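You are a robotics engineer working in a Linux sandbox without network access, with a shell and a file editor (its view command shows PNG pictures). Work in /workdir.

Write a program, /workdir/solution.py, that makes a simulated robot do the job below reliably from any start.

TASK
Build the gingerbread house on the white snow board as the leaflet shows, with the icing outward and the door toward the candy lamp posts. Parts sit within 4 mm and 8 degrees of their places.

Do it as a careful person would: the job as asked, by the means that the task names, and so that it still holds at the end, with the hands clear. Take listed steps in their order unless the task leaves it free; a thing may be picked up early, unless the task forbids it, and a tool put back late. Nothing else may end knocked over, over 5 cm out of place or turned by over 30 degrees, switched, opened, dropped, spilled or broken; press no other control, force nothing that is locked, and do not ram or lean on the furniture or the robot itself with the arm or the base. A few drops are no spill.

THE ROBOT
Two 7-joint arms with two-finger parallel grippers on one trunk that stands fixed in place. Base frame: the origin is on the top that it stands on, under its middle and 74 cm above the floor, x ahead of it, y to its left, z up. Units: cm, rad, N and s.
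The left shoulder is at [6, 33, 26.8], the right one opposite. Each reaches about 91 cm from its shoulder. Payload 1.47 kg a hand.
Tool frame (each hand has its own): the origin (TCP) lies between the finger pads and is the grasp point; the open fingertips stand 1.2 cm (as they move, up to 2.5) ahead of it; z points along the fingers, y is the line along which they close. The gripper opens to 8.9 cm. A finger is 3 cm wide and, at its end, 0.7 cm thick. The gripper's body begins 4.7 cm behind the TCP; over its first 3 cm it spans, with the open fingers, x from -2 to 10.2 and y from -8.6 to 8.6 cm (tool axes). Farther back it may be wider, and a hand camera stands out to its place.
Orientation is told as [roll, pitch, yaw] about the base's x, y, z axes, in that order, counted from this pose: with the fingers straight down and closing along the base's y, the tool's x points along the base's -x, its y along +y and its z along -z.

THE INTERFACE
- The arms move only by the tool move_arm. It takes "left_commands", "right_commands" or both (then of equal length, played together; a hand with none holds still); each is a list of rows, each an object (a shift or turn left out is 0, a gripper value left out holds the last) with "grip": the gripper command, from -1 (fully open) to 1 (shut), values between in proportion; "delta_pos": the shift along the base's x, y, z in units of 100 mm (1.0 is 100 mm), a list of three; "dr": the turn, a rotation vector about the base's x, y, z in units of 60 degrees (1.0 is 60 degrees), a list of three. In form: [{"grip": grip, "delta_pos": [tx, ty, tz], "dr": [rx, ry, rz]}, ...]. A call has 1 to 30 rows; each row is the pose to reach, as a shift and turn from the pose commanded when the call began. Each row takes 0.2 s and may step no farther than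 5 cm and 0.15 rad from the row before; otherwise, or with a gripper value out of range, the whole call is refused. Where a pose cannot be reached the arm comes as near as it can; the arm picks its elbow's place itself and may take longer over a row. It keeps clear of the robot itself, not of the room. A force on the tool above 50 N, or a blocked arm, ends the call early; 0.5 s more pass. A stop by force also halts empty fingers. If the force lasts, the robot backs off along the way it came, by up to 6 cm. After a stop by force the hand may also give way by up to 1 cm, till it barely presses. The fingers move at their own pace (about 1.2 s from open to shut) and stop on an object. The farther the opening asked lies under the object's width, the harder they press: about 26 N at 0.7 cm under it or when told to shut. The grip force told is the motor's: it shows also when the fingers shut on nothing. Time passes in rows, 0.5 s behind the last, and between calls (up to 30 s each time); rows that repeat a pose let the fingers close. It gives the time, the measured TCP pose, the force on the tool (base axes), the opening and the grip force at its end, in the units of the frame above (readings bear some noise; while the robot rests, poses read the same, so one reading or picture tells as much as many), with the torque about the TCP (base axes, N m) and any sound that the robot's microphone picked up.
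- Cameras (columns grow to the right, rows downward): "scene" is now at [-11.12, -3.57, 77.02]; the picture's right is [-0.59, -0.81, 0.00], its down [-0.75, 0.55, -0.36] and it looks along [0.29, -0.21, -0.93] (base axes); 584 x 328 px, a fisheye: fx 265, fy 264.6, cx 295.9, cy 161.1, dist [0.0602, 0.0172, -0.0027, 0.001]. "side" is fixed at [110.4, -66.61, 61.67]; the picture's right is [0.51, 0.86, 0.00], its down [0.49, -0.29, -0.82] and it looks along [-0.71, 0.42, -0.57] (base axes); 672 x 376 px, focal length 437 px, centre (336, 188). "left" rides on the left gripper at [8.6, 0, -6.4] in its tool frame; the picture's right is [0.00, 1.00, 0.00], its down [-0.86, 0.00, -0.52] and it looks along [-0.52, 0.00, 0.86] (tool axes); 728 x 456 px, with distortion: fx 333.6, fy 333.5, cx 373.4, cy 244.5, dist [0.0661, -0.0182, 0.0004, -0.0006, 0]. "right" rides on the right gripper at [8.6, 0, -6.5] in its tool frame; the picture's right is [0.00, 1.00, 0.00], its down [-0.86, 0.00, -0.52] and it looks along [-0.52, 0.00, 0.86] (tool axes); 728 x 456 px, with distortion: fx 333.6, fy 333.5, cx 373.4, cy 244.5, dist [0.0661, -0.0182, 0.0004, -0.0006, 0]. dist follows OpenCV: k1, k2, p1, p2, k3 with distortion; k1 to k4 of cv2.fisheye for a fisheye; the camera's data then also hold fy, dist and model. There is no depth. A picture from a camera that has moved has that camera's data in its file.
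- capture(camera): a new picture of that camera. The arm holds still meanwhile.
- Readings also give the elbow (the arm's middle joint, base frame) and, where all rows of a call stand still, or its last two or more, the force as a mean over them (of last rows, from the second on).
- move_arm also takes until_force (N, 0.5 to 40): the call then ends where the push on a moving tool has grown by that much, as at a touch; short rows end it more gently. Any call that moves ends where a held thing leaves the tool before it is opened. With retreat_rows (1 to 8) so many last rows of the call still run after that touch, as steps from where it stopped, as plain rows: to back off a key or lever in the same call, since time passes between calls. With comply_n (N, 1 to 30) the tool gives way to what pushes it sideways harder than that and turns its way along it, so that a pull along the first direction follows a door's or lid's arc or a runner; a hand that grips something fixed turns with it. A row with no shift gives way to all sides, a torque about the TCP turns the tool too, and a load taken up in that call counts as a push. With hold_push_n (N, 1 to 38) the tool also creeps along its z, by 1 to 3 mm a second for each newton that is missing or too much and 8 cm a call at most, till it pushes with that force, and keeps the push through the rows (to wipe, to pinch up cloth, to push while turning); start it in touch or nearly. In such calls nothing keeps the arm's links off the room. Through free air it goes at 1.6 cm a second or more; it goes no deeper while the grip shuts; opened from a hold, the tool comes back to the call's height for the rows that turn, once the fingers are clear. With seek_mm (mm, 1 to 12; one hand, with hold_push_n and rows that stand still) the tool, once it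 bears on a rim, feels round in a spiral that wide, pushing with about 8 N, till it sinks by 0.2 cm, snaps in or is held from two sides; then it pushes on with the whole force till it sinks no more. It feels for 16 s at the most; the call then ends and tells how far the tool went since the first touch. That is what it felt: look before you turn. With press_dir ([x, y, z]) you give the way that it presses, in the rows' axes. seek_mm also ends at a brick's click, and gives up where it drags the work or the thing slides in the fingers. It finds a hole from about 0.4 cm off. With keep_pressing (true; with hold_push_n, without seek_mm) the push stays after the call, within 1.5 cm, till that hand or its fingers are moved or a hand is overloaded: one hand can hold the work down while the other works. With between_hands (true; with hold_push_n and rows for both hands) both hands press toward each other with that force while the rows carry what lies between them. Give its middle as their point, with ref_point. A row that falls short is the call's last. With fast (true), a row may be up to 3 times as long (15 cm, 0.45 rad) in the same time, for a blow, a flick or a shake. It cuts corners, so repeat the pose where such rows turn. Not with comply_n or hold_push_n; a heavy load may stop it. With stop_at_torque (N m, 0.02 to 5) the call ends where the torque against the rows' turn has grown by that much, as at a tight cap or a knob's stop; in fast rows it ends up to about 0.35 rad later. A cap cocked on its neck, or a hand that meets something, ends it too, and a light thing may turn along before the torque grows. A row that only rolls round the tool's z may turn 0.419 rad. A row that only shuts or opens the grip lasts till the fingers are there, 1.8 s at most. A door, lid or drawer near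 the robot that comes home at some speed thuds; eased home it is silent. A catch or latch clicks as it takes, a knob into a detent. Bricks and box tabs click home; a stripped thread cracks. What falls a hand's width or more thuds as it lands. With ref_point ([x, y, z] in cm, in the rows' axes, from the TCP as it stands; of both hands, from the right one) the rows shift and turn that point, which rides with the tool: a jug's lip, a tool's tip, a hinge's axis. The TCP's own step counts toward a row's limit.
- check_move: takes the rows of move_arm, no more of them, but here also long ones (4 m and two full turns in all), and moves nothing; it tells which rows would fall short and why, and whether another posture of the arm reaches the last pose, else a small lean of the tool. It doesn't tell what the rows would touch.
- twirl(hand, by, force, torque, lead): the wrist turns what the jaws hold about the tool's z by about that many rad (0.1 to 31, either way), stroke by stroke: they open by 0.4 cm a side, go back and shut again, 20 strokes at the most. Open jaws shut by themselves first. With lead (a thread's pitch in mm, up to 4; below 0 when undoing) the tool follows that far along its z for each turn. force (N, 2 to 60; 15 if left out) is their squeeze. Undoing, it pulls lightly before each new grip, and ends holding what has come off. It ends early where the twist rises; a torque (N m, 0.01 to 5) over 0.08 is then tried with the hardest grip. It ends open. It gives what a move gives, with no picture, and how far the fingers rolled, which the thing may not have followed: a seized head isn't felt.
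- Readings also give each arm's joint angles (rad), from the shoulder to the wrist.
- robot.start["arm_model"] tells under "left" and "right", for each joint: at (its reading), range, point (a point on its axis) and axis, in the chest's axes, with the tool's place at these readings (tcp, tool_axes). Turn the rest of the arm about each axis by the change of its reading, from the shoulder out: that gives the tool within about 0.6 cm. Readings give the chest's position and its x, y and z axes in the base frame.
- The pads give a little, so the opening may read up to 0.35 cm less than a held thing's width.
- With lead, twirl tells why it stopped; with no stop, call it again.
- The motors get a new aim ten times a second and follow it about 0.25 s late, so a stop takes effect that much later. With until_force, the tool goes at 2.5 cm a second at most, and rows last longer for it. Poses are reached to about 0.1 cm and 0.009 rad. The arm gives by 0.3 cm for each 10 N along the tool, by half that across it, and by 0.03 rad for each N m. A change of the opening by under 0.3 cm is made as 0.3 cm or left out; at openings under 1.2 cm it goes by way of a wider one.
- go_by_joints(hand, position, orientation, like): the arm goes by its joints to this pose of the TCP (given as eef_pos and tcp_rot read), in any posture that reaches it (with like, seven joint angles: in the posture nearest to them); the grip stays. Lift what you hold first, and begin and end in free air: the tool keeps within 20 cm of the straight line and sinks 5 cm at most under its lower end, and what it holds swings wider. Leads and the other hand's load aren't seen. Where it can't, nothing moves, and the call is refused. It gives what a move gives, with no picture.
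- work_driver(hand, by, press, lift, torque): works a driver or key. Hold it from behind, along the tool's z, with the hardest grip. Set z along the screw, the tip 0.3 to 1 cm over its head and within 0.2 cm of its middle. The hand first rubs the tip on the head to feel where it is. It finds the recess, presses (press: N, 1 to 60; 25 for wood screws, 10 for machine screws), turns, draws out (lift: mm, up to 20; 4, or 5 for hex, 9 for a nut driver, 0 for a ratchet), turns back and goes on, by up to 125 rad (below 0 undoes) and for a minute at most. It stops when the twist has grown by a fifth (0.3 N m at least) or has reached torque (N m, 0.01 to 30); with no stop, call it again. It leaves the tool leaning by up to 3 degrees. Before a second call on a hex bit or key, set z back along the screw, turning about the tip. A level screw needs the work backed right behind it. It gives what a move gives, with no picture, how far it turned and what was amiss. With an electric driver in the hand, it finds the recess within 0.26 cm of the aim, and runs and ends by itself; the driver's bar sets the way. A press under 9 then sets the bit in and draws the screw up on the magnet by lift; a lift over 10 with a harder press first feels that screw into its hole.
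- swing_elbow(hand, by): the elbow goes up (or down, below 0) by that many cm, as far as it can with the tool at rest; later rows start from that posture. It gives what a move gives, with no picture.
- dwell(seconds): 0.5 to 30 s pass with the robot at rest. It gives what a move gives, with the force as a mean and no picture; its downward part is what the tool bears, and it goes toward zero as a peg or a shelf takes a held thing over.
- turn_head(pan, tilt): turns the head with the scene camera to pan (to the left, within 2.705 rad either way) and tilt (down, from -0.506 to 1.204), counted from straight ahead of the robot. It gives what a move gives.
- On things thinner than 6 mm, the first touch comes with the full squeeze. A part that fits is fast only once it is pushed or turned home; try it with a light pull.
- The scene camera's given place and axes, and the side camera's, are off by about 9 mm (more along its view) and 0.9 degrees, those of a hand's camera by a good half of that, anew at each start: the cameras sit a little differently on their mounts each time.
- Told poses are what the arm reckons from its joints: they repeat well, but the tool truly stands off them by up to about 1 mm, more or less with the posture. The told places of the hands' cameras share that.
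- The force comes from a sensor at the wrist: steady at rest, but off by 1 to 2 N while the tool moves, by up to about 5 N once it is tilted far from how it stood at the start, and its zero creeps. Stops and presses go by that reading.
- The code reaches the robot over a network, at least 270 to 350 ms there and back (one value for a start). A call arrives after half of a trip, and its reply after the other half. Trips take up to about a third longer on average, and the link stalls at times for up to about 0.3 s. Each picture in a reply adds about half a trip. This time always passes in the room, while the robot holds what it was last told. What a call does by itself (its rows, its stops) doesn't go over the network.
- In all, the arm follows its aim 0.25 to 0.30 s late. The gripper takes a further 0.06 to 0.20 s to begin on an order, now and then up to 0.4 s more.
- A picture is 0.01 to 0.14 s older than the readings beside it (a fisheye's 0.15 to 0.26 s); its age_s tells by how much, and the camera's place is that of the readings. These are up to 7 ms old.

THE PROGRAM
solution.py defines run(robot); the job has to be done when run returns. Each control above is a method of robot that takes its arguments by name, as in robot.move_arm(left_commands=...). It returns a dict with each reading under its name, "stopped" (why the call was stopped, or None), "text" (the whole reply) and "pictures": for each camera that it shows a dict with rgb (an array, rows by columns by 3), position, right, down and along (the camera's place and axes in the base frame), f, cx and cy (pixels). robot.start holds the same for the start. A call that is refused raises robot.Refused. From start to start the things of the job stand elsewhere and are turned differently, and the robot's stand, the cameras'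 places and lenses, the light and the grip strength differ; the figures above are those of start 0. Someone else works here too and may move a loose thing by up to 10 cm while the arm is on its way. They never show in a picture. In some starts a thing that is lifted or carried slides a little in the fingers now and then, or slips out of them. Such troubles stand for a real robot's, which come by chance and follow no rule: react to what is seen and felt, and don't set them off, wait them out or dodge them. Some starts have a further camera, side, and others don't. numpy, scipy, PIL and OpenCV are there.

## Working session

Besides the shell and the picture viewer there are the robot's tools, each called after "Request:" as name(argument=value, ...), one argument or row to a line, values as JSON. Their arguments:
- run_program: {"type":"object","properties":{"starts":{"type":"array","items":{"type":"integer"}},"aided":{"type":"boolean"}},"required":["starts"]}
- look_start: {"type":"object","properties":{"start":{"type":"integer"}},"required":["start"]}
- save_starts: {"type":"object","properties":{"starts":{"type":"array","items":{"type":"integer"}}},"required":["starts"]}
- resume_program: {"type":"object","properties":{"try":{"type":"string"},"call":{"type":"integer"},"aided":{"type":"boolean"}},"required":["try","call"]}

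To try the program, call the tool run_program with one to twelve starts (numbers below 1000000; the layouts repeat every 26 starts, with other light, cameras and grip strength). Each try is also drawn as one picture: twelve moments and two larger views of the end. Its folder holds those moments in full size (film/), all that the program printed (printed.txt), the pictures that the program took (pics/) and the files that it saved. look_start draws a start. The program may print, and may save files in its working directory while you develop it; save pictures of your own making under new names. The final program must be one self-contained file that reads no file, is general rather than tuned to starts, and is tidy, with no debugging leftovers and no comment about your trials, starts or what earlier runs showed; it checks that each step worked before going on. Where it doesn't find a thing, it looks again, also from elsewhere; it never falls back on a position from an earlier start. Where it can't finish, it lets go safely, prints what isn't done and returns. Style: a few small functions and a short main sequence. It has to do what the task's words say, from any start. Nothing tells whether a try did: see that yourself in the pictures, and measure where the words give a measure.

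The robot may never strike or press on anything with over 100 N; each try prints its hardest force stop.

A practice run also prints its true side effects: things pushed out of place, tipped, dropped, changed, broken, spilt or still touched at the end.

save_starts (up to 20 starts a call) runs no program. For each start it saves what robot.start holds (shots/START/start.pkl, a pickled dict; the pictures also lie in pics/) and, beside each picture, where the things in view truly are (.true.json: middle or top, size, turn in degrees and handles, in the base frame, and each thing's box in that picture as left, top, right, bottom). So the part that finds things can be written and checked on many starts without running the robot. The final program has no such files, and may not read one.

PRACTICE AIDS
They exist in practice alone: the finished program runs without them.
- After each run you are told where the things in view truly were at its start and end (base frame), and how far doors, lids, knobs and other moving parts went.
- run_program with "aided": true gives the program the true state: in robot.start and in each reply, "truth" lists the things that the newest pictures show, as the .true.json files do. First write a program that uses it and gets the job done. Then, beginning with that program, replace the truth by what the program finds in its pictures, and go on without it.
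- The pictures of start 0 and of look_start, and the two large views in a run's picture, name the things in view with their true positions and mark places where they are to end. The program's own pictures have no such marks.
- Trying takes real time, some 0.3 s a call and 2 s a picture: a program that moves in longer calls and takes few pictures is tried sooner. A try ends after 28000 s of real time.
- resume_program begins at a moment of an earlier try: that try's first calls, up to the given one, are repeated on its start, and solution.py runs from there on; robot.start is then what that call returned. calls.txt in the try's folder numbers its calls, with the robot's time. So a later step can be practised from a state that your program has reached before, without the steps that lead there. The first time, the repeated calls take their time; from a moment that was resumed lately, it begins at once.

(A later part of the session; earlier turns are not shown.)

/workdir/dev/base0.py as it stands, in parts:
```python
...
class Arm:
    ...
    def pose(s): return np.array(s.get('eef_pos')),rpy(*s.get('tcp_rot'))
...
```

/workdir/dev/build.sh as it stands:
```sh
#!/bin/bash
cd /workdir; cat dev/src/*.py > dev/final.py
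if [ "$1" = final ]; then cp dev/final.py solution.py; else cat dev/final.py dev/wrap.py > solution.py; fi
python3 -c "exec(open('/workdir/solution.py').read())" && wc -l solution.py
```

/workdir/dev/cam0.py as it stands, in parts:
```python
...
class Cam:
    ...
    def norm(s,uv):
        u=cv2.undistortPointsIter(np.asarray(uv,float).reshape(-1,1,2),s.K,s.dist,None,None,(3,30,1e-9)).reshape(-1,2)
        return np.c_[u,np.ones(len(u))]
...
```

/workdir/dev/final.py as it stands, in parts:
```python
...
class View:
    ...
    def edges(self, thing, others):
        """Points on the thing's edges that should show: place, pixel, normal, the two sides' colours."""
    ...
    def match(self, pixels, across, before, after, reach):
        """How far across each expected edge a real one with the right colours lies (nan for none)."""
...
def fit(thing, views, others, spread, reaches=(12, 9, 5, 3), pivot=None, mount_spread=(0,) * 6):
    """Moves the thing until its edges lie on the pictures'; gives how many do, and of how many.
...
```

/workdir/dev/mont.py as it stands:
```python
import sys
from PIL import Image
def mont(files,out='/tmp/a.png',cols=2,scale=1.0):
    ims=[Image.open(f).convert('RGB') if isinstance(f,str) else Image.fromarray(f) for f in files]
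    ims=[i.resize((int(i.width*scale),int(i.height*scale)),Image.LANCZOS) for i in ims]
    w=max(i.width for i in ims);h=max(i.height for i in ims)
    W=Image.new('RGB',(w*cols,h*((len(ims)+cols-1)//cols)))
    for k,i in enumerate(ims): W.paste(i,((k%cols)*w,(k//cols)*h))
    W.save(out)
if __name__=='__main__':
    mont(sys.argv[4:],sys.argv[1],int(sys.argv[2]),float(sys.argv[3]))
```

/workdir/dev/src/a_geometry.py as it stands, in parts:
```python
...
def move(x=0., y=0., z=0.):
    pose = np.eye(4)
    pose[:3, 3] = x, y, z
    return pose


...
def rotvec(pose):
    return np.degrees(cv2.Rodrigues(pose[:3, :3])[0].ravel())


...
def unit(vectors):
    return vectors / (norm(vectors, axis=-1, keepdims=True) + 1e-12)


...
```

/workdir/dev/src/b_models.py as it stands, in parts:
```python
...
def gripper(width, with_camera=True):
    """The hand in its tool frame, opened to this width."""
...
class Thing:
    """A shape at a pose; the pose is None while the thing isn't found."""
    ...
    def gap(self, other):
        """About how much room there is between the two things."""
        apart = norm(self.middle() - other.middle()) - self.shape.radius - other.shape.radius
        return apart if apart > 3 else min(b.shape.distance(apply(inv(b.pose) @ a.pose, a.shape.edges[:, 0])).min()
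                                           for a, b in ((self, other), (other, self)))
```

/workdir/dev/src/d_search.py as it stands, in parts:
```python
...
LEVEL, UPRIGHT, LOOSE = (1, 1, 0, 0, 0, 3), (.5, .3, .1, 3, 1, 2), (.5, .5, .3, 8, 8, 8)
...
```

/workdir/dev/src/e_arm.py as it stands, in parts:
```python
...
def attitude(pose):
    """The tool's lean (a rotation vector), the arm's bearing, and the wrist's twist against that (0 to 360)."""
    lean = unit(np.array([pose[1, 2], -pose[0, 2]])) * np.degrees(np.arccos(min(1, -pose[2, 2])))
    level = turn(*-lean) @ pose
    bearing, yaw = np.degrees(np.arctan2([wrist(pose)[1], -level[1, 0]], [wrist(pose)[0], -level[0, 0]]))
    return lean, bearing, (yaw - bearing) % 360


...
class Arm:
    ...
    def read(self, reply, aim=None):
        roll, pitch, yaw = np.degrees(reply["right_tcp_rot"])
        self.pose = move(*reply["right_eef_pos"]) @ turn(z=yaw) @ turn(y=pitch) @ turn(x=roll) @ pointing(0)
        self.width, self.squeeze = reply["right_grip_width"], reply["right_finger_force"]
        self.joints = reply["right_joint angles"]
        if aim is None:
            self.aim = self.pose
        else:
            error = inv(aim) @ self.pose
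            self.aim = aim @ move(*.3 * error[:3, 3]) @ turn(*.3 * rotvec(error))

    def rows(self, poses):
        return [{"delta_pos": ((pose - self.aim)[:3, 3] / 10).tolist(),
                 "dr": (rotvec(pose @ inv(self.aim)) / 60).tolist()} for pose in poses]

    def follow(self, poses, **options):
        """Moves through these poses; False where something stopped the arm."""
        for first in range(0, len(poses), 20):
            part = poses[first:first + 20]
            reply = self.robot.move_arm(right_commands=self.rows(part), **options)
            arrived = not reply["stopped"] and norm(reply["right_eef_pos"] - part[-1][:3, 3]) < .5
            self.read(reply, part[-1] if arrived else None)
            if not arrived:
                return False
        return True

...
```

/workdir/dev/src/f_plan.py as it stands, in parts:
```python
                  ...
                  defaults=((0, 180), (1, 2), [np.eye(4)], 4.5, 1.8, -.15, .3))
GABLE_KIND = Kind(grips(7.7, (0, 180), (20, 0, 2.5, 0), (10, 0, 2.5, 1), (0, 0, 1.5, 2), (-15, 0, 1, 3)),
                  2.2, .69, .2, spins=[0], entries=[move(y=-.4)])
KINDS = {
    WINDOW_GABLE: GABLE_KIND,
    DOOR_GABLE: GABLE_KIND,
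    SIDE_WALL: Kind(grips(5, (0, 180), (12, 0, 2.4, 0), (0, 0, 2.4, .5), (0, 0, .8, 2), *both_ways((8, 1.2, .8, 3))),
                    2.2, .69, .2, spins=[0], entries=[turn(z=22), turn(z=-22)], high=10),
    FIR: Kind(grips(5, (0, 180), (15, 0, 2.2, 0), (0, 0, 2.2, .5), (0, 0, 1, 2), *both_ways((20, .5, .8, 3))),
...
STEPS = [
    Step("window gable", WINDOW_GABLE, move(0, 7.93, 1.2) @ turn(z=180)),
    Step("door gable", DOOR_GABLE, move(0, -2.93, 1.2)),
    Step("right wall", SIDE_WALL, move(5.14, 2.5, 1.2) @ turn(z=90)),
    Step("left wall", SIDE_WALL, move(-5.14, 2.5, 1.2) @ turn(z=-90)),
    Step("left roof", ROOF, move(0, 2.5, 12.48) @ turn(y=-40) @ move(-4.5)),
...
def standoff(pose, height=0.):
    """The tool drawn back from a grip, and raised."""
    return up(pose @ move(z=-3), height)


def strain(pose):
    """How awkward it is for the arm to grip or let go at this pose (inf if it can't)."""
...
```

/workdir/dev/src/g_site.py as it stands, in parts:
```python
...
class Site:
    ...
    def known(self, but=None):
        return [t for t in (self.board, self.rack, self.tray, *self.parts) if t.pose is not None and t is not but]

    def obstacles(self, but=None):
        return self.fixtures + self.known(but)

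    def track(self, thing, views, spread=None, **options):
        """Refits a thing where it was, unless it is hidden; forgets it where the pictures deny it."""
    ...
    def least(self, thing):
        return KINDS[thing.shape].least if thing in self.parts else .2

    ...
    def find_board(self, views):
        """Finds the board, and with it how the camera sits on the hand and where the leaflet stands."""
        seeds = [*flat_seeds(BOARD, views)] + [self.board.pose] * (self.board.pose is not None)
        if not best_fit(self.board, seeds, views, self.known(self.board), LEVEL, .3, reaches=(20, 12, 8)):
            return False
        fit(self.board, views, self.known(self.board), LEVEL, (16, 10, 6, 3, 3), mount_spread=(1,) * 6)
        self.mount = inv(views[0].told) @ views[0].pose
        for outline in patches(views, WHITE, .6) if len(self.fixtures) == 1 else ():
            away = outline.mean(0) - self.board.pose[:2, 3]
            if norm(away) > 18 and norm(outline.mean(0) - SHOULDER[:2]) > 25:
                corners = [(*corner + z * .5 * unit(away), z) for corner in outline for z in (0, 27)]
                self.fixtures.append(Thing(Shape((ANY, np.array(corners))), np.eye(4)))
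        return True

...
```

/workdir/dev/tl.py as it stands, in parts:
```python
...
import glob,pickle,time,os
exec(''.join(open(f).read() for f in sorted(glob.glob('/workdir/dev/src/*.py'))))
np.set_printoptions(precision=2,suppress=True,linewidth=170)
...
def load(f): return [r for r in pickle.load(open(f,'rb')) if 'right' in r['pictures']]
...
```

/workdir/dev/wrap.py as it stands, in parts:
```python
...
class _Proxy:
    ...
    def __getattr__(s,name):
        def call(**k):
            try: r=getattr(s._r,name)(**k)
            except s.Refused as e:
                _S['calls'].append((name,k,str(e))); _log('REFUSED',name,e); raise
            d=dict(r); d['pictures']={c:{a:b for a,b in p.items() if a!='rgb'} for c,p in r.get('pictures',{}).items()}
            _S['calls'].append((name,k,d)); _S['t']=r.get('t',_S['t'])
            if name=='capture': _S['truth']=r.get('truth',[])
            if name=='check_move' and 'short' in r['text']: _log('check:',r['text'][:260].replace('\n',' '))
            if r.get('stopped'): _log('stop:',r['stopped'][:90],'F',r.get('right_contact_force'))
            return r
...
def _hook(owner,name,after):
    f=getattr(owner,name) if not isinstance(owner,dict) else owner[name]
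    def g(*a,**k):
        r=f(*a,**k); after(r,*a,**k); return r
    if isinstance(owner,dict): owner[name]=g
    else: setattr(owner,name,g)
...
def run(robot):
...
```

Request:
run_program(
  starts=[1,4,0],
  aided=true,
)

```text
start 1: the program ran to its end; ended at 257 s after 131 calls; force stops 0; side effects: none; picture: runs/010_start1/film.png
truly, at the start (base frame, cm): white snow board middle [50.2, -21.2, 1.2], turned -2.0 degrees; gingerbread window gable middle [23.5, -6.8, 6.5], turned 0.0 degrees; gingerbread door gable middle [23.5, -12.4, 6.5], turned 0.0 degrees; gingerbread side wall middle [23.5, -18.0, 4.2], turned 0.0 degrees; gingerbread side wall middle [23.5, -23.6, 4.2], turned 0.0 degrees; gingerbread roof middle [72.5, -8.6, 2.3], turned 90.0 degrees; gingerbread roof middle [72.5, -20.2, 2.3], turned 90.0 degrees; peppermint ridge stick middle [72.5, -29.2, 2.3], turned 90.0 degrees; candy lamp post middle [11.4, -24.1, 2.8], turned 49.0 degrees; candy lamp post middle [29.6, -26.6, 3.8], turned 14.0 degrees; iced fir cookie middle [23.5, -29.2, 4.4], turned 0.0 degrees; gingerbread leaflet middle [42.4, 11.7, 13.3], turned 2.0 degrees; gingerbread rack middle [23.5, -18.0, 1.2], turned 0.0 degrees; roof board middle [72.5, -18.0, 1.1], turned 0.0 degrees
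truly, at the end (base frame, cm): white snow board middle [50.2, -21.2, 1.2], turned -2.0 degrees; gingerbread window gable middle [23.5, -6.8, 6.5], turned 0.0 degrees; gingerbread door gable middle [23.5, -12.4, 6.5], turned 0.0 degrees; gingerbread side wall middle [23.5, -18.0, 4.2], turned 0.0 degrees; gingerbread side wall middle [23.5, -23.6, 4.2], turned 0.0 degrees; gingerbread roof middle [72.5, -8.6, 2.3], turned 90.0 degrees; gingerbread roof middle [72.5, -20.2, 2.3], turned 90.0 degrees; peppermint ridge stick middle [72.5, -29.2, 2.3], turned 90.0 degrees; candy lamp post middle [11.4, -24.1, 2.8], turned 49.0 degrees; candy lamp post middle [29.6, -26.6, 3.8], turned 14.0 degrees; iced fir cookie middle [23.5, -29.2, 4.4], turned 0.0 degrees; gingerbread rack middle [23.5, -18.0, 1.2], turned 0.0 degrees; gingerbread leaflet middle [42.4, 11.7, 13.3], turned 2.0 degrees; roof board middle [72.5, -18.0, 1.1], turned 0.0 degrees
window gable: no part for it is within reach
window gable: no part for it is within reach
window gable: no part for it is within reach
window gable: no part for it is within reach
window gable: no part for it is within reach
window gable: no part for it is within reach
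Not done: window gable, door gable, right wall, left wall, left roof, right roof, ridge stick, right lamp post, left lamp post, fir

start 4: the program ran to its end; ended at 648 s after 292 calls; force stops 0; side effects: none; picture: runs/010_start4/film.png
truly, at the start (base frame, cm): white snow board middle [49.1, -23.0, 1.2], turned 3.0 degrees; gingerbread window gable middle [23.5, -6.8, 6.5], turned 0.0 degrees; gingerbread door gable middle [23.5, -12.4, 6.5], turned 0.0 degrees; gingerbread side wall middle [23.5, -18.0, 4.2], turned 0.0 degrees; gingerbread side wall middle [23.5, -23.6, 4.2], turned 0.0 degrees; gingerbread roof middle [72.5, -8.6, 2.3], turned 90.0 degrees; gingerbread roof middle [72.5, -20.2, 2.3], turned 90.0 degrees; peppermint ridge stick middle [72.5, -29.2, 2.3], turned 90.0 degrees; candy lamp post middle [12.7, -12.9, 2.8], turned 167.0 degrees; candy lamp post middle [34.0, -18.8, 2.8], turned -48.0 degrees; iced fir cookie middle [23.5, -29.2, 4.4], turned 0.0 degrees; gingerbread leaflet middle [39.7, 10.0, 13.3], turned 0.0 degrees; gingerbread rack middle [23.5, -18.0, 1.2], turned 0.0 degrees
truly, at the end (base frame, cm): white snow board middle [49.1, -23.0, 1.2], turned 3.0 degrees; gingerbread window gable middle [23.5, -6.8, 6.5], turned 0.0 degrees; gingerbread door gable middle [23.5, -12.4, 6.5], turned 0.0 degrees; gingerbread side wall middle [23.5, -18.0, 4.2], turned 0.0 degrees; gingerbread side wall middle [23.5, -23.6, 4.2], turned 0.0 degrees; gingerbread roof middle [72.5, -8.6, 2.3], turned 90.0 degrees; gingerbread roof middle [72.5, -20.2, 2.3], turned 90.0 degrees; peppermint ridge stick middle [72.5, -29.2, 2.3], turned 90.0 degrees; candy lamp post middle [12.7, -12.9, 2.8], turned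 167.0 degrees; candy lamp post middle [34.0, -18.8, 2.8], turned -48.0 degrees; iced fir cookie middle [23.5, -29.2, 4.4], turned 0.0 degrees; gingerbread rack middle [23.5, -18.0, 1.2], turned 0.0 degrees; gingerbread leaflet middle [39.7, 10.0, 13.3], turned 0.0 degrees; roof board middle [72.5, -18.0, 1.1], turned 0.0 degrees
window gable: no part for it is within reach
window gable: no part for it is within reach
window gable: no part for it is within reach
window gable: no part for it is within reach
window gable: no part for it is within reach
window gable: no part for it is within reach
Not done: window gable, door gable, right wall, left wall, left roof, right roof, ridge stick, right lamp post, left lamp post, fir

start 0: the program ran to its end; ended at 655 s after 292 calls; force stops 0; side effects: none; picture: runs/010_start0/film.png
truly, at the start (base frame, cm): white snow board middle [50.2, -19.8, 1.2], turned -14.0 degrees; gingerbread window gable middle [23.5, -6.8, 6.5], turned 0.0 degrees; gingerbread door gable middle [23.5, -12.4, 6.5], turned 0.0 degrees; gingerbread side wall middle [23.5, -18.0, 4.2], turned 0.0 degrees; gingerbread side wall middle [23.5, -23.6, 4.2], turned 0.0 degrees; gingerbread roof middle [75.9, -10.2, 2.3], turned 86.0 degrees; gingerbread roof middle [75.2, -21.7, 2.3], turned 86.0 degrees; peppermint ridge stick middle [74.6, -30.7, 2.3], turned 86.0 degrees; candy lamp post middle [22.4, -33.2, 2.8], turned -145.0 degrees; candy lamp post middle [34.7, -24.9, 1.1], turned 130.0 degrees; iced fir cookie middle [23.5, -29.2, 4.4], turned 0.0 degrees; gingerbread leaflet middle [50.8, 10.9, 13.3], turned 5.0 degrees; gingerbread rack middle [23.5, -18.0, 1.2], turned 0.0 degrees
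truly, at the end (base frame, cm): white snow board middle [50.2, -19.8, 1.2], turned -14.0 degrees; gingerbread window gable middle [23.5, -6.8, 6.5], turned 0.0 degrees; gingerbread door gable middle [23.5, -12.4, 6.5], turned 0.0 degrees; gingerbread side wall middle [23.5, -18.0, 4.2], turned 0.0 degrees; gingerbread side wall middle [23.5, -23.6, 4.2], turned 0.0 degrees; gingerbread roof middle [75.9, -10.2, 2.3], turned 86.0 degrees; gingerbread roof middle [75.2, -21.7, 2.3], turned 86.0 degrees; peppermint ridge stick middle [74.6, -30.7, 2.3], turned 86.0 degrees; candy lamp post middle [22.4, -33.2, 2.8], turned -145.0 degrees; candy lamp post middle [34.7, -24.9, 1.1], turned 130.0 degrees; iced fir cookie middle [23.5, -29.2, 4.4], turned 0.0 degrees; gingerbread rack middle [23.5, -18.0, 1.2], turned 0.0 degrees; gingerbread leaflet middle [50.8, 10.9, 13.3], turned 5.0 degrees; roof board middle [75.3, -19.5, 1.1], turned -4.0 degrees
window gable: no part for it is within reach
window gable: no part for it is within reach
window gable: no part for it is within reach
window gable: no part for it is within reach
window gable: no part for it is within reach
window gable: no part for it is within reach
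Not done: window gable, door gable, right wall, left wall, left roof, right roof, ridge stick, right lamp post, left lamp post, fir
```

```bash
cd /workdir/runs; head -32 010_start1/out.txt | cut -c1-330; echo; head -24 010_start4/out.txt | cut -c1-200
```

```text
[18 37s]   best board [(812, 1990), (528, 2101), (188, 1931)] at(50.1 -21.2 1.2) tilt 0 ERR(-0.1 -0.0 0.1) ttilt 0
[18 37s]   best rack [(1934, 2000), (377, 1229), (286, 1221)] at(23.5 -18.0 1.2) tilt 0
[18 37s]   best tray [(240, 409), (161, 375), (146, 369)] at(72.5 -17.9 1.0) tilt 0 ERR(0.0 0.1 -0.1) ttilt 0
[18 37s]   best side [(195, 263), (198, 286), (182, 248)] at(23.5 -18.0 4.1) tilt 0 ERR(0.0 -0.0 -0.1) ttilt 0
[18 37s]   best side [(191, 252), (197, 285), (182, 248)] at(23.5 -23.7 4.1) tilt 0 ERR(0.0 -0.1 -0.1) ttilt 0
[18 37s]   best door [(316, 503), (275, 439), (245, 354)] at(23.5 -12.5 6.5) tilt 0 ERR(0.0 -0.1 0.0) ttilt 0
[18 37s]   best window [(261, 405), (241, 335), (256, 403)] at(23.5 -6.8 6.5) tilt 0 ERR(0.0 0.0 -0.0) ttilt 0
[18 37s]   best fir [(97, 249), (97, 249), (51, 183)] at(23.6 -29.2 4.4) tilt 0 ERR(0.1 -0.0 0.0) ttilt 0
[18 37s]   best roof [(310, 508), (305, 506), (277, 437)] at(72.5 -20.1 2.2) tilt 0 ERR(0.0 0.1 -0.1) ttilt 0
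[18 37s]   best roof [(277, 437), (213, 395), (7, 169)] at(72.5 -8.6 2.2) tilt 0 ERR(0.0 0.0 -0.1) ttilt 0
[18 37s]   best stick [(124, 213), (123, 210), (124, 215)] at(72.5 -29.1 2.4) tilt 24 ERR(0.0 0.1 0.1) ttilt 90
[18 37s]   best lamp [(137, 228), (107, 178), (68, 188)] at(29.7 -26.6 3.8) tilt 0 ERR(0.1 -0.0 -0.0) ttilt 0
[18 37s]   best lamp [(107, 178), (68, 188), (46, 178)] at(11.4 -24.2 2.7) tilt 1 ERR(0.0 -0.1 -0.1) ttilt 0
[18 37s]   track side (200, 286) at(23.5 -18.1 4.1) tilt 0 ERR(0.0 -0.1 -0.1) ttilt 0
[18 37s]   track side (182, 248) at(23.5 -23.7 4.1) tilt 0 ERR(0.0 -0.1 -0.1) ttilt 0
[18 37s]   track door (334, 499) at(23.5 -12.5 6.5) tilt 0 ERR(0.0 -0.1 0.0) ttilt 0
[18 37s]   track window (258, 402) at(23.5 -6.8 6.5) tilt 0 ERR(0.0 -0.0 -0.0) ttilt 0
[22 54s] check: right hand would fall short: row 5, 6, 7, 8, 9, 10, 11, 12 (row 5: the arm would meet the robot's body; short by 0.9 cm and 1.152 rad; another posture of the arm reaches the last pose)
[23 54s] check: right hand would fall short: row 8, 9 (row 8: joint 7 at its end (1 is at the shoulder); short by 0.7 cm and 0.489 rad; another posture of the arm reaches the last pose)
[24 54s] check: right hand would fall short: row 5, 6, 7, 8, 9, 10, 11, 12 (row 5: the arm would meet the robot's body; short by 1.0 cm and 1.222 rad; another posture of the arm reaches the last pose)
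[24 54s] PLAN none window at(23.5 -6.8 6.5) tilt 0 ERR(0.0 -0.0 -0.0) ttilt 0
[24 54s] PRINT window gable: no part for it is within reach
[39 82s]   best board [(1877, 2018), (1873, 2018), (838, 2037)] at(50.2 -21.2 1.2) tilt 0 ERR(-0.0 -0.0 0.1) ttilt 0
[39 82s]   track rack (569, 861) at(23.5 -18.0 1.2) tilt 0
[39 82s]   track tray (262, 362) at(72.5 -17.9 1.0) tilt 0 ERR(0.0 0.1 -0.1) ttilt 0
[39 82s]   track side (162, 278) at(23.5 -18.0 4.1) tilt 0 ERR(0.0 -0.0 -0.1) ttilt 0
[39 82s]   track side (199, 280) at(23.5 -23.6 4.1) tilt 0 ERR(0.0 -0.0 -0.1) ttilt 0
[39 82s]   track door (348, 459) at(23.5 -12.4 6.5) tilt 0 ERR(0.0 -0.0 -0.0) ttilt 0
[39 82s]   track window (336, 457) at(23.5 -6.8 6.5) tilt 0 ERR(0.0 -0.0 0.0) ttilt 0
[39 82s]   track fir (134, 300) at(23.6 -29.2 4.4) tilt 0 ERR(0.1 -0.0 -0.0) ttilt 0
[39 82s]   track roof (285, 475) at(72.5 -20.1 2.2) tilt 0 ERR(0.0 0.1 -0.1) ttilt 0
[39 82s]   track roof (262, 402) at(72.5 -8.5 2.2) tilt 2 ERR(-0.0 0.1 -0.1) ttilt 0

[18 38s]   best board [(460, 1939), (268, 2078), (128, 1948)] None
[33 72s]   best board [(842, 3821), (538, 4078), (248, 3829)] None
[48 103s]   best board [(1396, 5897), (768, 6120), (323, 5843)] None
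[51 118s] PRINT window gable: no part for it is within reach
[66 144s]   best board [(411, 1933), (252, 2079), (106, 1956)] None
[81 177s]   best board [(787, 3823), (535, 4082), (284, 3839)] None
[96 208s]   best board [(1346, 5903), (761, 6124), (336, 5868)] None
[99 223s] PRINT window gable: no part for it is within reach
[114 249s]   best board [(429, 1932), (263, 2081), (124, 1956)] None
[129 283s]   best board [(800, 3817), (510, 4087), (250, 3841)] None
[144 314s]   best board [(1362, 5895), (763, 6127), (343, 5854)] None
[147 329s] PRINT window gable: no part for it is within reach
[162 356s]   best board [(421, 1937), (271, 2080), (142, 2089)] None
[177 389s]   best board [(803, 3819), (526, 4083), (258, 3818)] None
[192 420s]   best board [(1372, 5895), (762, 6119), (360, 5828)] None
[195 435s] PRINT window gable: no part for it is within reach
[210 462s]   best board [(424, 1933), (272, 2077), (149, 2084)] None
[225 495s]   best board [(820, 3817), (526, 4078), (267, 3818)] None
[240 526s]   best board [(1402, 5897), (799, 6123), (358, 6021)] None
[243 540s] PRINT window gable: no part for it is within reach
[258 567s]   best board [(413, 1936), (268, 2077), (125, 1947)] None
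[273 601s]   best board [(803, 3813), (521, 4082), (244, 3819)] None
[288 632s]   best board [(1365, 5895), (746, 6117), (330, 5823)] None
[291 646s] PRINT window gable: no part for it is within reach
```

```bash
cd /workdir/dev; cat > rp.py <<'E'
# replay a recorded try offline: from rp import *; b=replay('010_start1', upto)
import glob,pickle,sys,os
from PIL import Image
_OUT='/tmp/replay.txt'
exec(''.join(open(f).read() for f in sorted(glob.glob('/workdir/dev/src/*.py')))+open('/workdir/dev/wrap.py').read())
from mont import mont
np.set_printoptions(precision=2,suppress=True,linewidth=170)
S=_S; NAMES=_NAMES; err=_err; VIEWS={}; SNAP={}
class End(BaseException): pass
class Fake:
    class Refused(Exception): pass
    def __init__(s,d,upto):
        s.d='/workdir/runs/'+d; s.start,s.calls=pickle.load(open(s.d+'/calls.pkl','rb')); s.n=0; s.upto=upto
        pics=sorted(glob.glob(s.d+'/pics/*_right.png'))[1:]; s.pic=dict(zip([i for i,c in enumerate(s.calls) if c[0]=='capture'],pics))
    def __getattr__(s,name):
        def call(**k):
            if s.n>=min(s.upto,len(s.calls)): raise End()
            n,kk,r=s.calls[s.n]
            if n!=name: sys.stdout.write(f'diverged at {s.n} {n} {name}\n'); raise End()
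            s.n+=1
            if isinstance(r,str): raise s.Refused(r)
            if n=='capture': r=dict(r); r['pictures']={'right':dict(r['pictures']['right'],rgb=np.array(Image.open(s.pic[s.n-1]).convert('RGB')))}
            return r
        return call
def _keep(r,b):
    n=len(S['calls']); VIEWS[n]=r; SNAP[n]=([Thing(t.shape,t.pose) for t in b.site.known()],S['truth'])
    for k in sorted(VIEWS)[:-30]: del VIEWS[k]
_hook(Builder,'look',_keep)
def replay(d,upto=10**9):
    S['calls'].clear(); VIEWS.clear()
    try: run(Fake(d,upto))
    except End: pass
    globals()['print']=__builtins__['print'] if isinstance(__builtins__,dict) else __builtins__.print
    return S['b']
def overlay(v,things,only=None,scale=2,reach=3):
    im=cv2.resize((np.clip(v.rgb,0,1)*255).astype(np.uint8),None,fx=scale,fy=scale,interpolation=cv2.INTER_CUBIC)
    for t in only or things:
        e=v.edges(t,[o for o in things if o is not t])
        if not e: continue
        m=v.match(*e[1:],reach)
        for p,a,d in zip(e[1],e[2],m):
            q=(p+.5)*scale-.5; col=(255,0,255) if np.isnan(d) else (0,255,0) if abs(d)<1.5 else (0,255,255)
            cv2.circle(im,tuple(np.int32(q*16)),20,col,-1,cv2.LINE_AA,4)
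    return im
def pic(d,n):
    f=Fake(d,0); return f.pic[n-1]
E
python3 - <<'E'
from rp import *
b=replay('010_start1',21)
p=b.site.parts[3]; k=KINDS[p.shape]; place=b.site.board.pose@STEPS[0].place; O=b.site.obstacles(p)
print([ (t.shape.middle,t.shape.radius) for t in b.site.fixtures])
for g,d in k.grips:
    P=p.pose@g; Q=place@g
    print(d,[np.round(x) for x in attitude(P)],[np.round(x) for x in attitude(Q)],round(strain(P),2),round(strain(Q),2),[round(float(min(Thing(gripper(2.2),x).gap(t) for t in [p]+O)),2) for x in (P@move(z=-.4),standoff(P),standoff(P,5))],[round(float(min(Thing(gripper(2.2),x).gap(t) for t in O)),2) for x in (Q@move(z=-.4),standoff(Q,3))])
c=pickle.load(open('../runs/010_start1/calls.pkl','rb'))[1]
print([ (x[2].get('right_joint angles')) for x in c[:21] if x[0]!='capture'])
E
```

```text
[(array([50.,  0., 30.]), np.float64(113.57816691600547)), (array([38.  , 16.77, 13.5 ]), np.float64(32.95574737161011))]
0 [array([  0., -20.]), np.float64(71.0), np.float64(289.0)] [array([ 1., 20.]), np.float64(20.0), np.float64(158.0)] 0.65 0.4 [0.32, 0.73, 1.92] [3.18, 6.74]
1 [array([  0., -10.]), np.float64(63.0), np.float64(297.0)] [array([ 0., 10.]), np.float64(22.0), np.float64(156.0)] 0.42 0.14 [0.22, 0.75, 2.07] [3.58, 4.17]
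2 [array([0., 0.]), np.float64(56.0), np.float64(304.0)] [array([0., 0.]), np.float64(24.0), np.float64(154.0)] 0.37 0.05 [0.7, 0.75, 3.2] [3.18, 7.23]
3 [array([ 0., 15.]), np.float64(47.0), np.float64(313.0)] [array([ -0., -15.]), np.float64(28.0), np.float64(150.0)] 0.63 0.23 [0.7, 0.75, 3.44] [4.51, 3.07]
0 [array([ 0., 20.]), np.float64(45.0), np.float64(135.0)] [array([ -1., -20.]), np.float64(29.0), np.float64(329.0)] 0.39 0.97 [0.33, 0.73, 1.92] [3.18, 4.96]
1 [array([ 0., 10.]), np.float64(50.0), np.float64(130.0)] [array([ -0., -10.]), np.float64(26.0), np.float64(332.0)] 0.16 0.76 [0.22, 0.75, 2.07] [3.58, 3.61]
2 [array([0., 0.]), np.float64(56.0), np.float64(124.0)] [array([-0., -0.]), np.float64(24.0), np.float64(334.0)] 0.1 0.72 [0.7, 0.75, 3.2] [3.28, 3.92]
3 [array([  0., -15.]), np.float64(68.0), np.float64(113.0)] [array([ 0., 15.]), np.float64(21.0), np.float64(337.0)] 0.34 inf [0.7, 0.75, 3.44] [4.51, 6.56]
[[-0.941, -0.766, 0.339, 2.539, 0.237, 1.346, 2.395], [-0.958, -0.728, 0.29, 2.246, 0.19, 1.6, 2.407], [0.182, -0.278, 0.021, 2.063, 0.002, 1.353, 1.77], [0.18, -0.279, 0.021, 2.065, 0.003, 1.353, 1.772], [0.255, 0.684, 0.026, 0.873, -0.157, 1.684, 2.185], [0.218, 0.01, 0.087, 2.115, -0.197, 1.049, 1.81], [0.307, -0.787, -0.016, 2.646, -0.012, 1.285, 1.171], [0.805, -1.304, 0.031, 2.848, -0.091, 1.368, 0.478], [0.672, -0.106, -0.353, 2.313, -0.12, 0.674, 0.227], [0.881, -0.318, -0.504, 2.382, -0.005, 0.951, -1.004], [0.459, 0.796, -0.51, 0.813, 0.614, 1.663, -1.806], [1.201, 0.11, -1.03, 1.751, 0.192, 1.358, 0.375], [1.07, -0.391, -0.721, 2.054, -0.257, 1.391, 2.007], [0.187, -0.274, 0.016, 2.059, 0.002, 1.356, 1.772]]
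```

```bash
cd /workdir/runs; python3 - <<'E'
import re
for l in open('007_start101/out.txt').read().split('\n')[:36]:
    if l.startswith('right'):
        m=re.findall(r'\[[^\]]*\]',l); print(m[0],m[3])
import pickle
c=pickle.load(open('010_start1/calls.pkl','rb'))[1]
for x in c[:24]:
    if x[0]=='check_move': print(len(x[1]['right_commands']),[(list(map(lambda v:round(v*10),r['delta_pos'])),round(r['dr'][2]*60)) for r in x[1]['right_commands']],x[2]['text'])
s=pickle.load(open('../shots/0/start.pkl','rb')); print(s['arm_model']['right']['range'])
E
```

```text
[ 36.93 -49.36  35.  ] [-1.066, -0.49, 0.438, 2.105, 0.202, 1.489, 2.45]
[ 45 -25  32] [0.185, -0.274, 0.017, 2.058, 0.0, 1.36, 1.772]
[ 50.   -18.65  19.4 ] [0.271, 0.124, 0.197, 1.993, -0.358, 1.206, 2.203]
[ 53.48 -19.61  17.07] [0.112, 0.091, 0.182, 2.128, -0.079, 0.85, 0.515]
[ 50.37 -16.91  17.32] [0.068, 0.023, 0.22, 2.203, 0.202, 0.852, -1.239]
[ 36.94 -11.88  19.66] [0.222, -0.267, 0.272, 2.402, 0.274, 1.052, -1.93]
[23.5 -6.8 22. ] [0.545, -0.574, 0.384, 2.546, 0.227, 1.145, -2.367]
[23.5 -6.8 16. ] [0.532, -0.49, 0.44, 2.669, 0.255, 0.941, -2.37]
[23.5 -6.8 11. ] [0.524, -0.365, 0.485, 2.74, 0.239, 0.745, -2.34]
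[23.5 -6.8 23.5] [0.529, -0.592, 0.386, 2.515, 0.232, 1.189, -2.367]
[36.72 -9.19 23.58] [0.026, -0.333, 0.574, 2.299, 0.197, 1.129, -0.944]
[ 49.96 -11.61  23.66] [-0.171, 0.075, 0.639, 1.944, -0.04, 1.141, 0.761]
[ 49.96 -11.61  13.16] [-0.199, 0.23, 0.675, 2.108, -0.18, 0.86, 0.866]
[ 49.96 -11.61  13.16] [-0.195, 0.229, 0.675, 2.112, -0.19, 0.855, 0.866]
[ 49.96 -11.61  11.06] [-0.185, 0.269, 0.658, 2.131, -0.215, 0.801, 0.887]
[ 50.03 -11.61  21.04] [-0.218, 0.094, 0.686, 2.007, -0.058, 1.056, 0.778]
[ 23.5 -12.4  22. ] [0.168, -0.866, 0.574, 2.649, 0.442, 1.295, 0.44]
[ 23.5 -12.4  16. ] [0.169, -0.796, 0.677, 2.773, 0.522, 1.105, 0.426]
[ 23.5 -12.4  11. ] [0.169, -0.675, 0.77, 2.859, 0.588, 0.899, 0.424]
[ 23.5 -12.4  23.5] [0.155, -0.874, 0.557, 2.613, 0.436, 1.34, 0.431]
15 [([-3, 3, -2], 39), ([-6, 5, -4], 77), ([-9, 8, -6], 116), ([-12, 10, -8], 154), ([-15, 13, -10], -167), ([-18, 16, -12], -128), ([-22, 18, -14], -90), ([-22, 18, -22], -90), ([-22, 18, -18], -90), ([-16, 17, -18], -126), ([-11, 16, -18], -163), ([-5, 15, -18], 161), ([0, 13, -18], 125), ([5, 12, -18], 88), ([5, 12, -22], 88)] right hand would fall short: row 5, 6, 7, 8, 9, 10, 11, 12 (row 5: the arm would meet the robot's body; short by 0.9 cm and 1.152 rad; another posture of the arm reaches the last pose)
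10 [([-7, 6, -5], 30), ([-14, 12, -10], 60), ([-22, 18, -14], 90), ([-22, 18, -22], 90), ([-22, 18, -18], 90), ([-15, 17, -18], 135), ([-8, 15, -18], 179), ([-1, 14, -18], -136), ([5, 12, -18], -92), ([5, 12, -22], -92)] right hand would fall short: row 8, 9 (row 8: joint 7 at its end (1 is at the shoulder); short by 0.7 cm and 0.489 rad; another posture of the arm reaches the last pose)
15 [([-3, 3, -2], 39), ([-6, 5, -4], 77), ([-9, 8, -6], 116), ([-12, 10, -8], 154), ([-15, 13, -10], -166), ([-17, 16, -12], -128), ([-20, 18, -14], -89), ([-21, 18, -22], -89), ([-21, 18, -18], -89), ([-16, 17, -18], -126), ([-11, 16, -18], -163), ([-5, 15, -18], 161), ([0, 13, -18], 124), ([5, 12, -18], 88), ([5, 12, -22], 88)] right hand would fall short: row 5, 6, 7, 8, 9, 10, 11, 12 (row 5: the arm would meet the robot's body; short by 1.0 cm and 1.222 rad; another posture of the arm reaches the last pose)
[[-3.05433, 3.05433], [-2.02458, 2.05949], [-3.05433, 3.05433], [-0.05236, 3.15905], [-3.05433, 3.05433], [-1.65806, 3.10669], [-3.05433, 3.05433]]
```

```bash
cd /workdir/dev; cat > ed.py <<'E'
import glob
def sub(a,b,n=1):
    hits=[f for f in sorted(glob.glob('/workdir/dev/src/*.py')) if a in open(f).read()]
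    assert len(hits)==1,(len(hits),a)
    s=open(hits[0]).read(); assert n==0 or s.count(a)==n,(s.count(a),a)
    open(hits[0],'w').write(s.replace(a,b))
def between(a,z,b):
    hits=[f for f in sorted(glob.glob('/workdir/dev/src/*.py')) if a in open(f).read()]
    assert len(hits)==1,(len(hits),a)
    s=open(hits[0]).read(); i=s.index(a); j=s.index(z,i+1) if z else len(s)
    open(hits[0],'w').write(s[:i]+b+s[j:])
E
python3 - <<'E'
from ed import *
between('    def rows(self','    def follow','''    def rows(self, poses):
        rows, turned = [], np.zeros(3)
        for pose in poses:
            short = rotvec(pose @ inv(self.aim))
            turned = min((short, short - 360 * unit(short)), key=lambda way: norm(way - turned))
            rows.append({"delta_pos": ((pose - self.aim)[:3, 3] / 10).tolist(), "dr": (turned / 60).tolist()})
        return rows

''')
sub('''LEVEL, .3, reaches=(20, 12, 8)):
            return False
        fit(self.board, views, self.known(self.board), LEVEL, (16, 10, 6, 3, 3), mount_spread=(1,) * 6)
''','''LEVEL, reaches=(20, 12)):
            return False
        if not self.track(self.board, views, reaches=(16, 10, 6, 3, 3), mount_spread=(1,) * 6):
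            return False
''')
sub("if thing in self.parts else .2","if thing in self.parts else .6 if thing is self.board else .2")
sub("(20, 0, 2.5, 0), (10, 0, 2.5, 1), (0, 0, 1.5, 2), (-15, 0, 1, 3))","(20, -.4, 1.8, 0), (10, -.4, 1.6, 1), (0, 0, 1.2, 2), (-15, 0, .5, 3))")
E
./build.sh
```

```text
1027 solution.py
```

Request:
run_program(
  starts=[1,4,0],
  aided=true,
)

```text
start 1: the program ran to its end; ended at 864 s after 429 calls; force stops 0; side effects: none; picture: runs/011_start1/film.png
truly, at the start (base frame, cm): white snow board middle [50.2, -21.2, 1.2], turned -2.0 degrees; gingerbread window gable middle [23.5, -6.8, 6.5], turned 0.0 degrees; gingerbread door gable middle [23.5, -12.4, 6.5], turned 0.0 degrees; gingerbread side wall middle [23.5, -18.0, 4.2], turned 0.0 degrees; gingerbread side wall middle [23.5, -23.6, 4.2], turned 0.0 degrees; gingerbread roof middle [72.5, -8.6, 2.3], turned 90.0 degrees; gingerbread roof middle [72.5, -20.2, 2.3], turned 90.0 degrees; peppermint ridge stick middle [72.5, -29.2, 2.3], turned 90.0 degrees; candy lamp post middle [11.4, -24.1, 2.8], turned 49.0 degrees; candy lamp post middle [29.6, -26.6, 3.8], turned 14.0 degrees; iced fir cookie middle [23.5, -29.2, 4.4], turned 0.0 degrees; gingerbread leaflet middle [42.4, 11.7, 13.3], turned 2.0 degrees; gingerbread rack middle [23.5, -18.0, 1.2], turned 0.0 degrees; roof board middle [72.5, -18.0, 1.1], turned 0.0 degrees
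truly, at the end (base frame, cm): white snow board middle [50.2, -21.2, 1.2], turned -2.0 degrees; gingerbread window gable middle [50.5, -13.2, 7.3], turned 178.0 degrees; gingerbread door gable middle [50.1, -24.1, 6.7], turned -2.0 degrees; gingerbread side wall middle [55.5, -18.8, 4.4], turned 88.0 degrees; gingerbread side wall middle [45.2, -18.5, 4.4], turned -92.0 degrees; gingerbread roof middle [72.5, -8.6, 2.3], turned 90.0 degrees; gingerbread roof middle [45.8, -18.4, 10.9], turned 179.0 degrees; peppermint ridge stick middle [72.5, -29.2, 2.3], turned 90.0 degrees; candy lamp post middle [11.4, -24.1, 2.8], turned 49.0 degrees; candy lamp post middle [29.6, -26.6, 3.8], turned 14.0 degrees; iced fir cookie middle [23.5, -29.2, 4.4], turned 0.0 degrees; gingerbread rack middle [23.5, -18.0, 1.2], turned 0.0 degrees; gingerbread leaflet middle [42.4, 11.7, 13.3], turned 2.0 degrees; roof board middle [72.5, -18.0, 1.1], turned 0.0 degrees
window gable: the part doesn't go into its place
window gable: no part for it is within reach
window gable: no part for it is within reach
window gable: no part for it is within reach
window gable: no part for it is within reach
Not done: window gable, left roof, right roof, ridge stick, right lamp post, left lamp post, fir

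start 4: the program ran to its end; ended at 665 s after 313 calls; force stops 0; side effects: none; picture: runs/011_start4/film.png
truly, at the start (base frame, cm): white snow board middle [49.1, -23.0, 1.2], turned 3.0 degrees; gingerbread window gable middle [23.5, -6.8, 6.5], turned 0.0 degrees; gingerbread door gable middle [23.5, -12.4, 6.5], turned 0.0 degrees; gingerbread side wall middle [23.5, -18.0, 4.2], turned 0.0 degrees; gingerbread side wall middle [23.5, -23.6, 4.2], turned 0.0 degrees; gingerbread roof middle [72.5, -8.6, 2.3], turned 90.0 degrees; gingerbread roof middle [72.5, -20.2, 2.3], turned 90.0 degrees; peppermint ridge stick middle [72.5, -29.2, 2.3], turned 90.0 degrees; candy lamp post middle [12.7, -12.9, 2.8], turned 167.0 degrees; candy lamp post middle [34.0, -18.8, 2.8], turned -48.0 degrees; iced fir cookie middle [23.5, -29.2, 4.4], turned 0.0 degrees; gingerbread leaflet middle [39.7, 10.0, 13.3], turned 0.0 degrees; gingerbread rack middle [23.5, -18.0, 1.2], turned 0.0 degrees
truly, at the end (base frame, cm): white snow board middle [49.1, -23.0, 1.2], turned 3.0 degrees; gingerbread window gable middle [48.7, -15.0, 6.7], turned -177.0 degrees; gingerbread door gable middle [49.4, -25.9, 7.3], turned 4.0 degrees; gingerbread side wall middle [54.1, -20.2, 4.4], turned 93.0 degrees; gingerbread side wall middle [43.9, -20.7, 4.4], turned -87.0 degrees; gingerbread roof middle [72.5, -8.6, 2.3], turned 90.0 degrees; gingerbread roof middle [44.5, -20.8, 10.8], turned -178.0 degrees; peppermint ridge stick middle [72.5, -29.2, 2.3], turned 90.0 degrees; candy lamp post middle [12.7, -12.9, 2.8], turned 167.0 degrees; candy lamp post middle [34.0, -18.8, 2.8], turned -48.0 degrees; iced fir cookie middle [23.5, -29.2, 4.4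], turned 0.0 degrees; gingerbread rack middle [23.5, -18.0, 1.2], turned 0.0 degrees; gingerbread leaflet middle [39.7, 10.0, 13.3], turned 0.0 degrees; roof board middle [72.5, -18.0, 1.1], turned 0.0 degrees
door gable: no part for it is within reach
door gable: no part for it is within reach
door gable: no part for it is within reach
door gable: no part for it is within reach
Not done: door gable, left roof, right roof, ridge stick, right lamp post, left lamp post, fir

start 0: the program ran to its end; ended at 1777 s after 842 calls; force stops 0; side effects: none; picture: runs/011_start0/film.png
truly, at the start (base frame, cm): white snow board middle [50.2, -19.8, 1.2], turned -14.0 degrees; gingerbread window gable middle [23.5, -6.8, 6.5], turned 0.0 degrees; gingerbread door gable middle [23.5, -12.4, 6.5], turned 0.0 degrees; gingerbread side wall middle [23.5, -18.0, 4.2], turned 0.0 degrees; gingerbread side wall middle [23.5, -23.6, 4.2], turned 0.0 degrees; gingerbread roof middle [75.9, -10.2, 2.3], turned 86.0 degrees; gingerbread roof middle [75.2, -21.7, 2.3], turned 86.0 degrees; peppermint ridge stick middle [74.6, -30.7, 2.3], turned 86.0 degrees; candy lamp post middle [22.4, -33.2, 2.8], turned -145.0 degrees; candy lamp post middle [34.7, -24.9, 1.1], turned 130.0 degrees; iced fir cookie middle [23.5, -29.2, 4.4], turned 0.0 degrees; gingerbread leaflet middle [50.8, 10.9, 13.3], turned 5.0 degrees; gingerbread rack middle [23.5, -18.0, 1.2], turned 0.0 degrees
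truly, at the end (base frame, cm): white snow board middle [50.1, -19.8, 1.2], turned -14.0 degrees; gingerbread window gable middle [52.0, -11.9, 6.7], turned 166.0 degrees; gingerbread door gable middle [49.4, -22.8, 6.7], turned -13.0 degrees; gingerbread side wall middle [55.7, -18.6, 4.4], turned 76.0 degrees; gingerbread side wall middle [45.7, -16.0, 4.4], turned -104.0 degrees; gingerbread roof middle [62.5, -19.7, 2.4], turned -6.0 degrees; gingerbread roof middle [46.8, -16.2, 10.7], turned 166.0 degrees; peppermint ridge stick middle [57.0, -18.8, 7.8], turned -14.0 degrees; candy lamp post middle [51.0, -28.1, 4.0], turned 130.0 degrees; candy lamp post middle [34.7, -24.6, 0.7], turned 122.0 degrees; iced fir cookie middle [23.5, -29.2, 4.4], turned 0.0 degrees; gingerbread rack middle [23.5, -18.0, 1.2], turned 0.0 degrees; gingerbread leaflet middle [50.8, 10.9, 13.3], turned 5.0 degrees; roof board middle [75.3, -19.5, 1.1], turned -4.0 degrees
window gable: the part doesn't go into its place
left wall: the part doesn't go into its place
left wall: the part doesn't go into its place
right roof: the fingers missed the part
left lamp post: no part for it is within reach
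left lamp post: no part for it is within reach
right roof: a part isn't where it was put
right roof: a part isn't where it was put
right roof: a part isn't where it was put
right roof: a part isn't where it was put
Not done: right roof, ridge stick, left lamp post, fir
```

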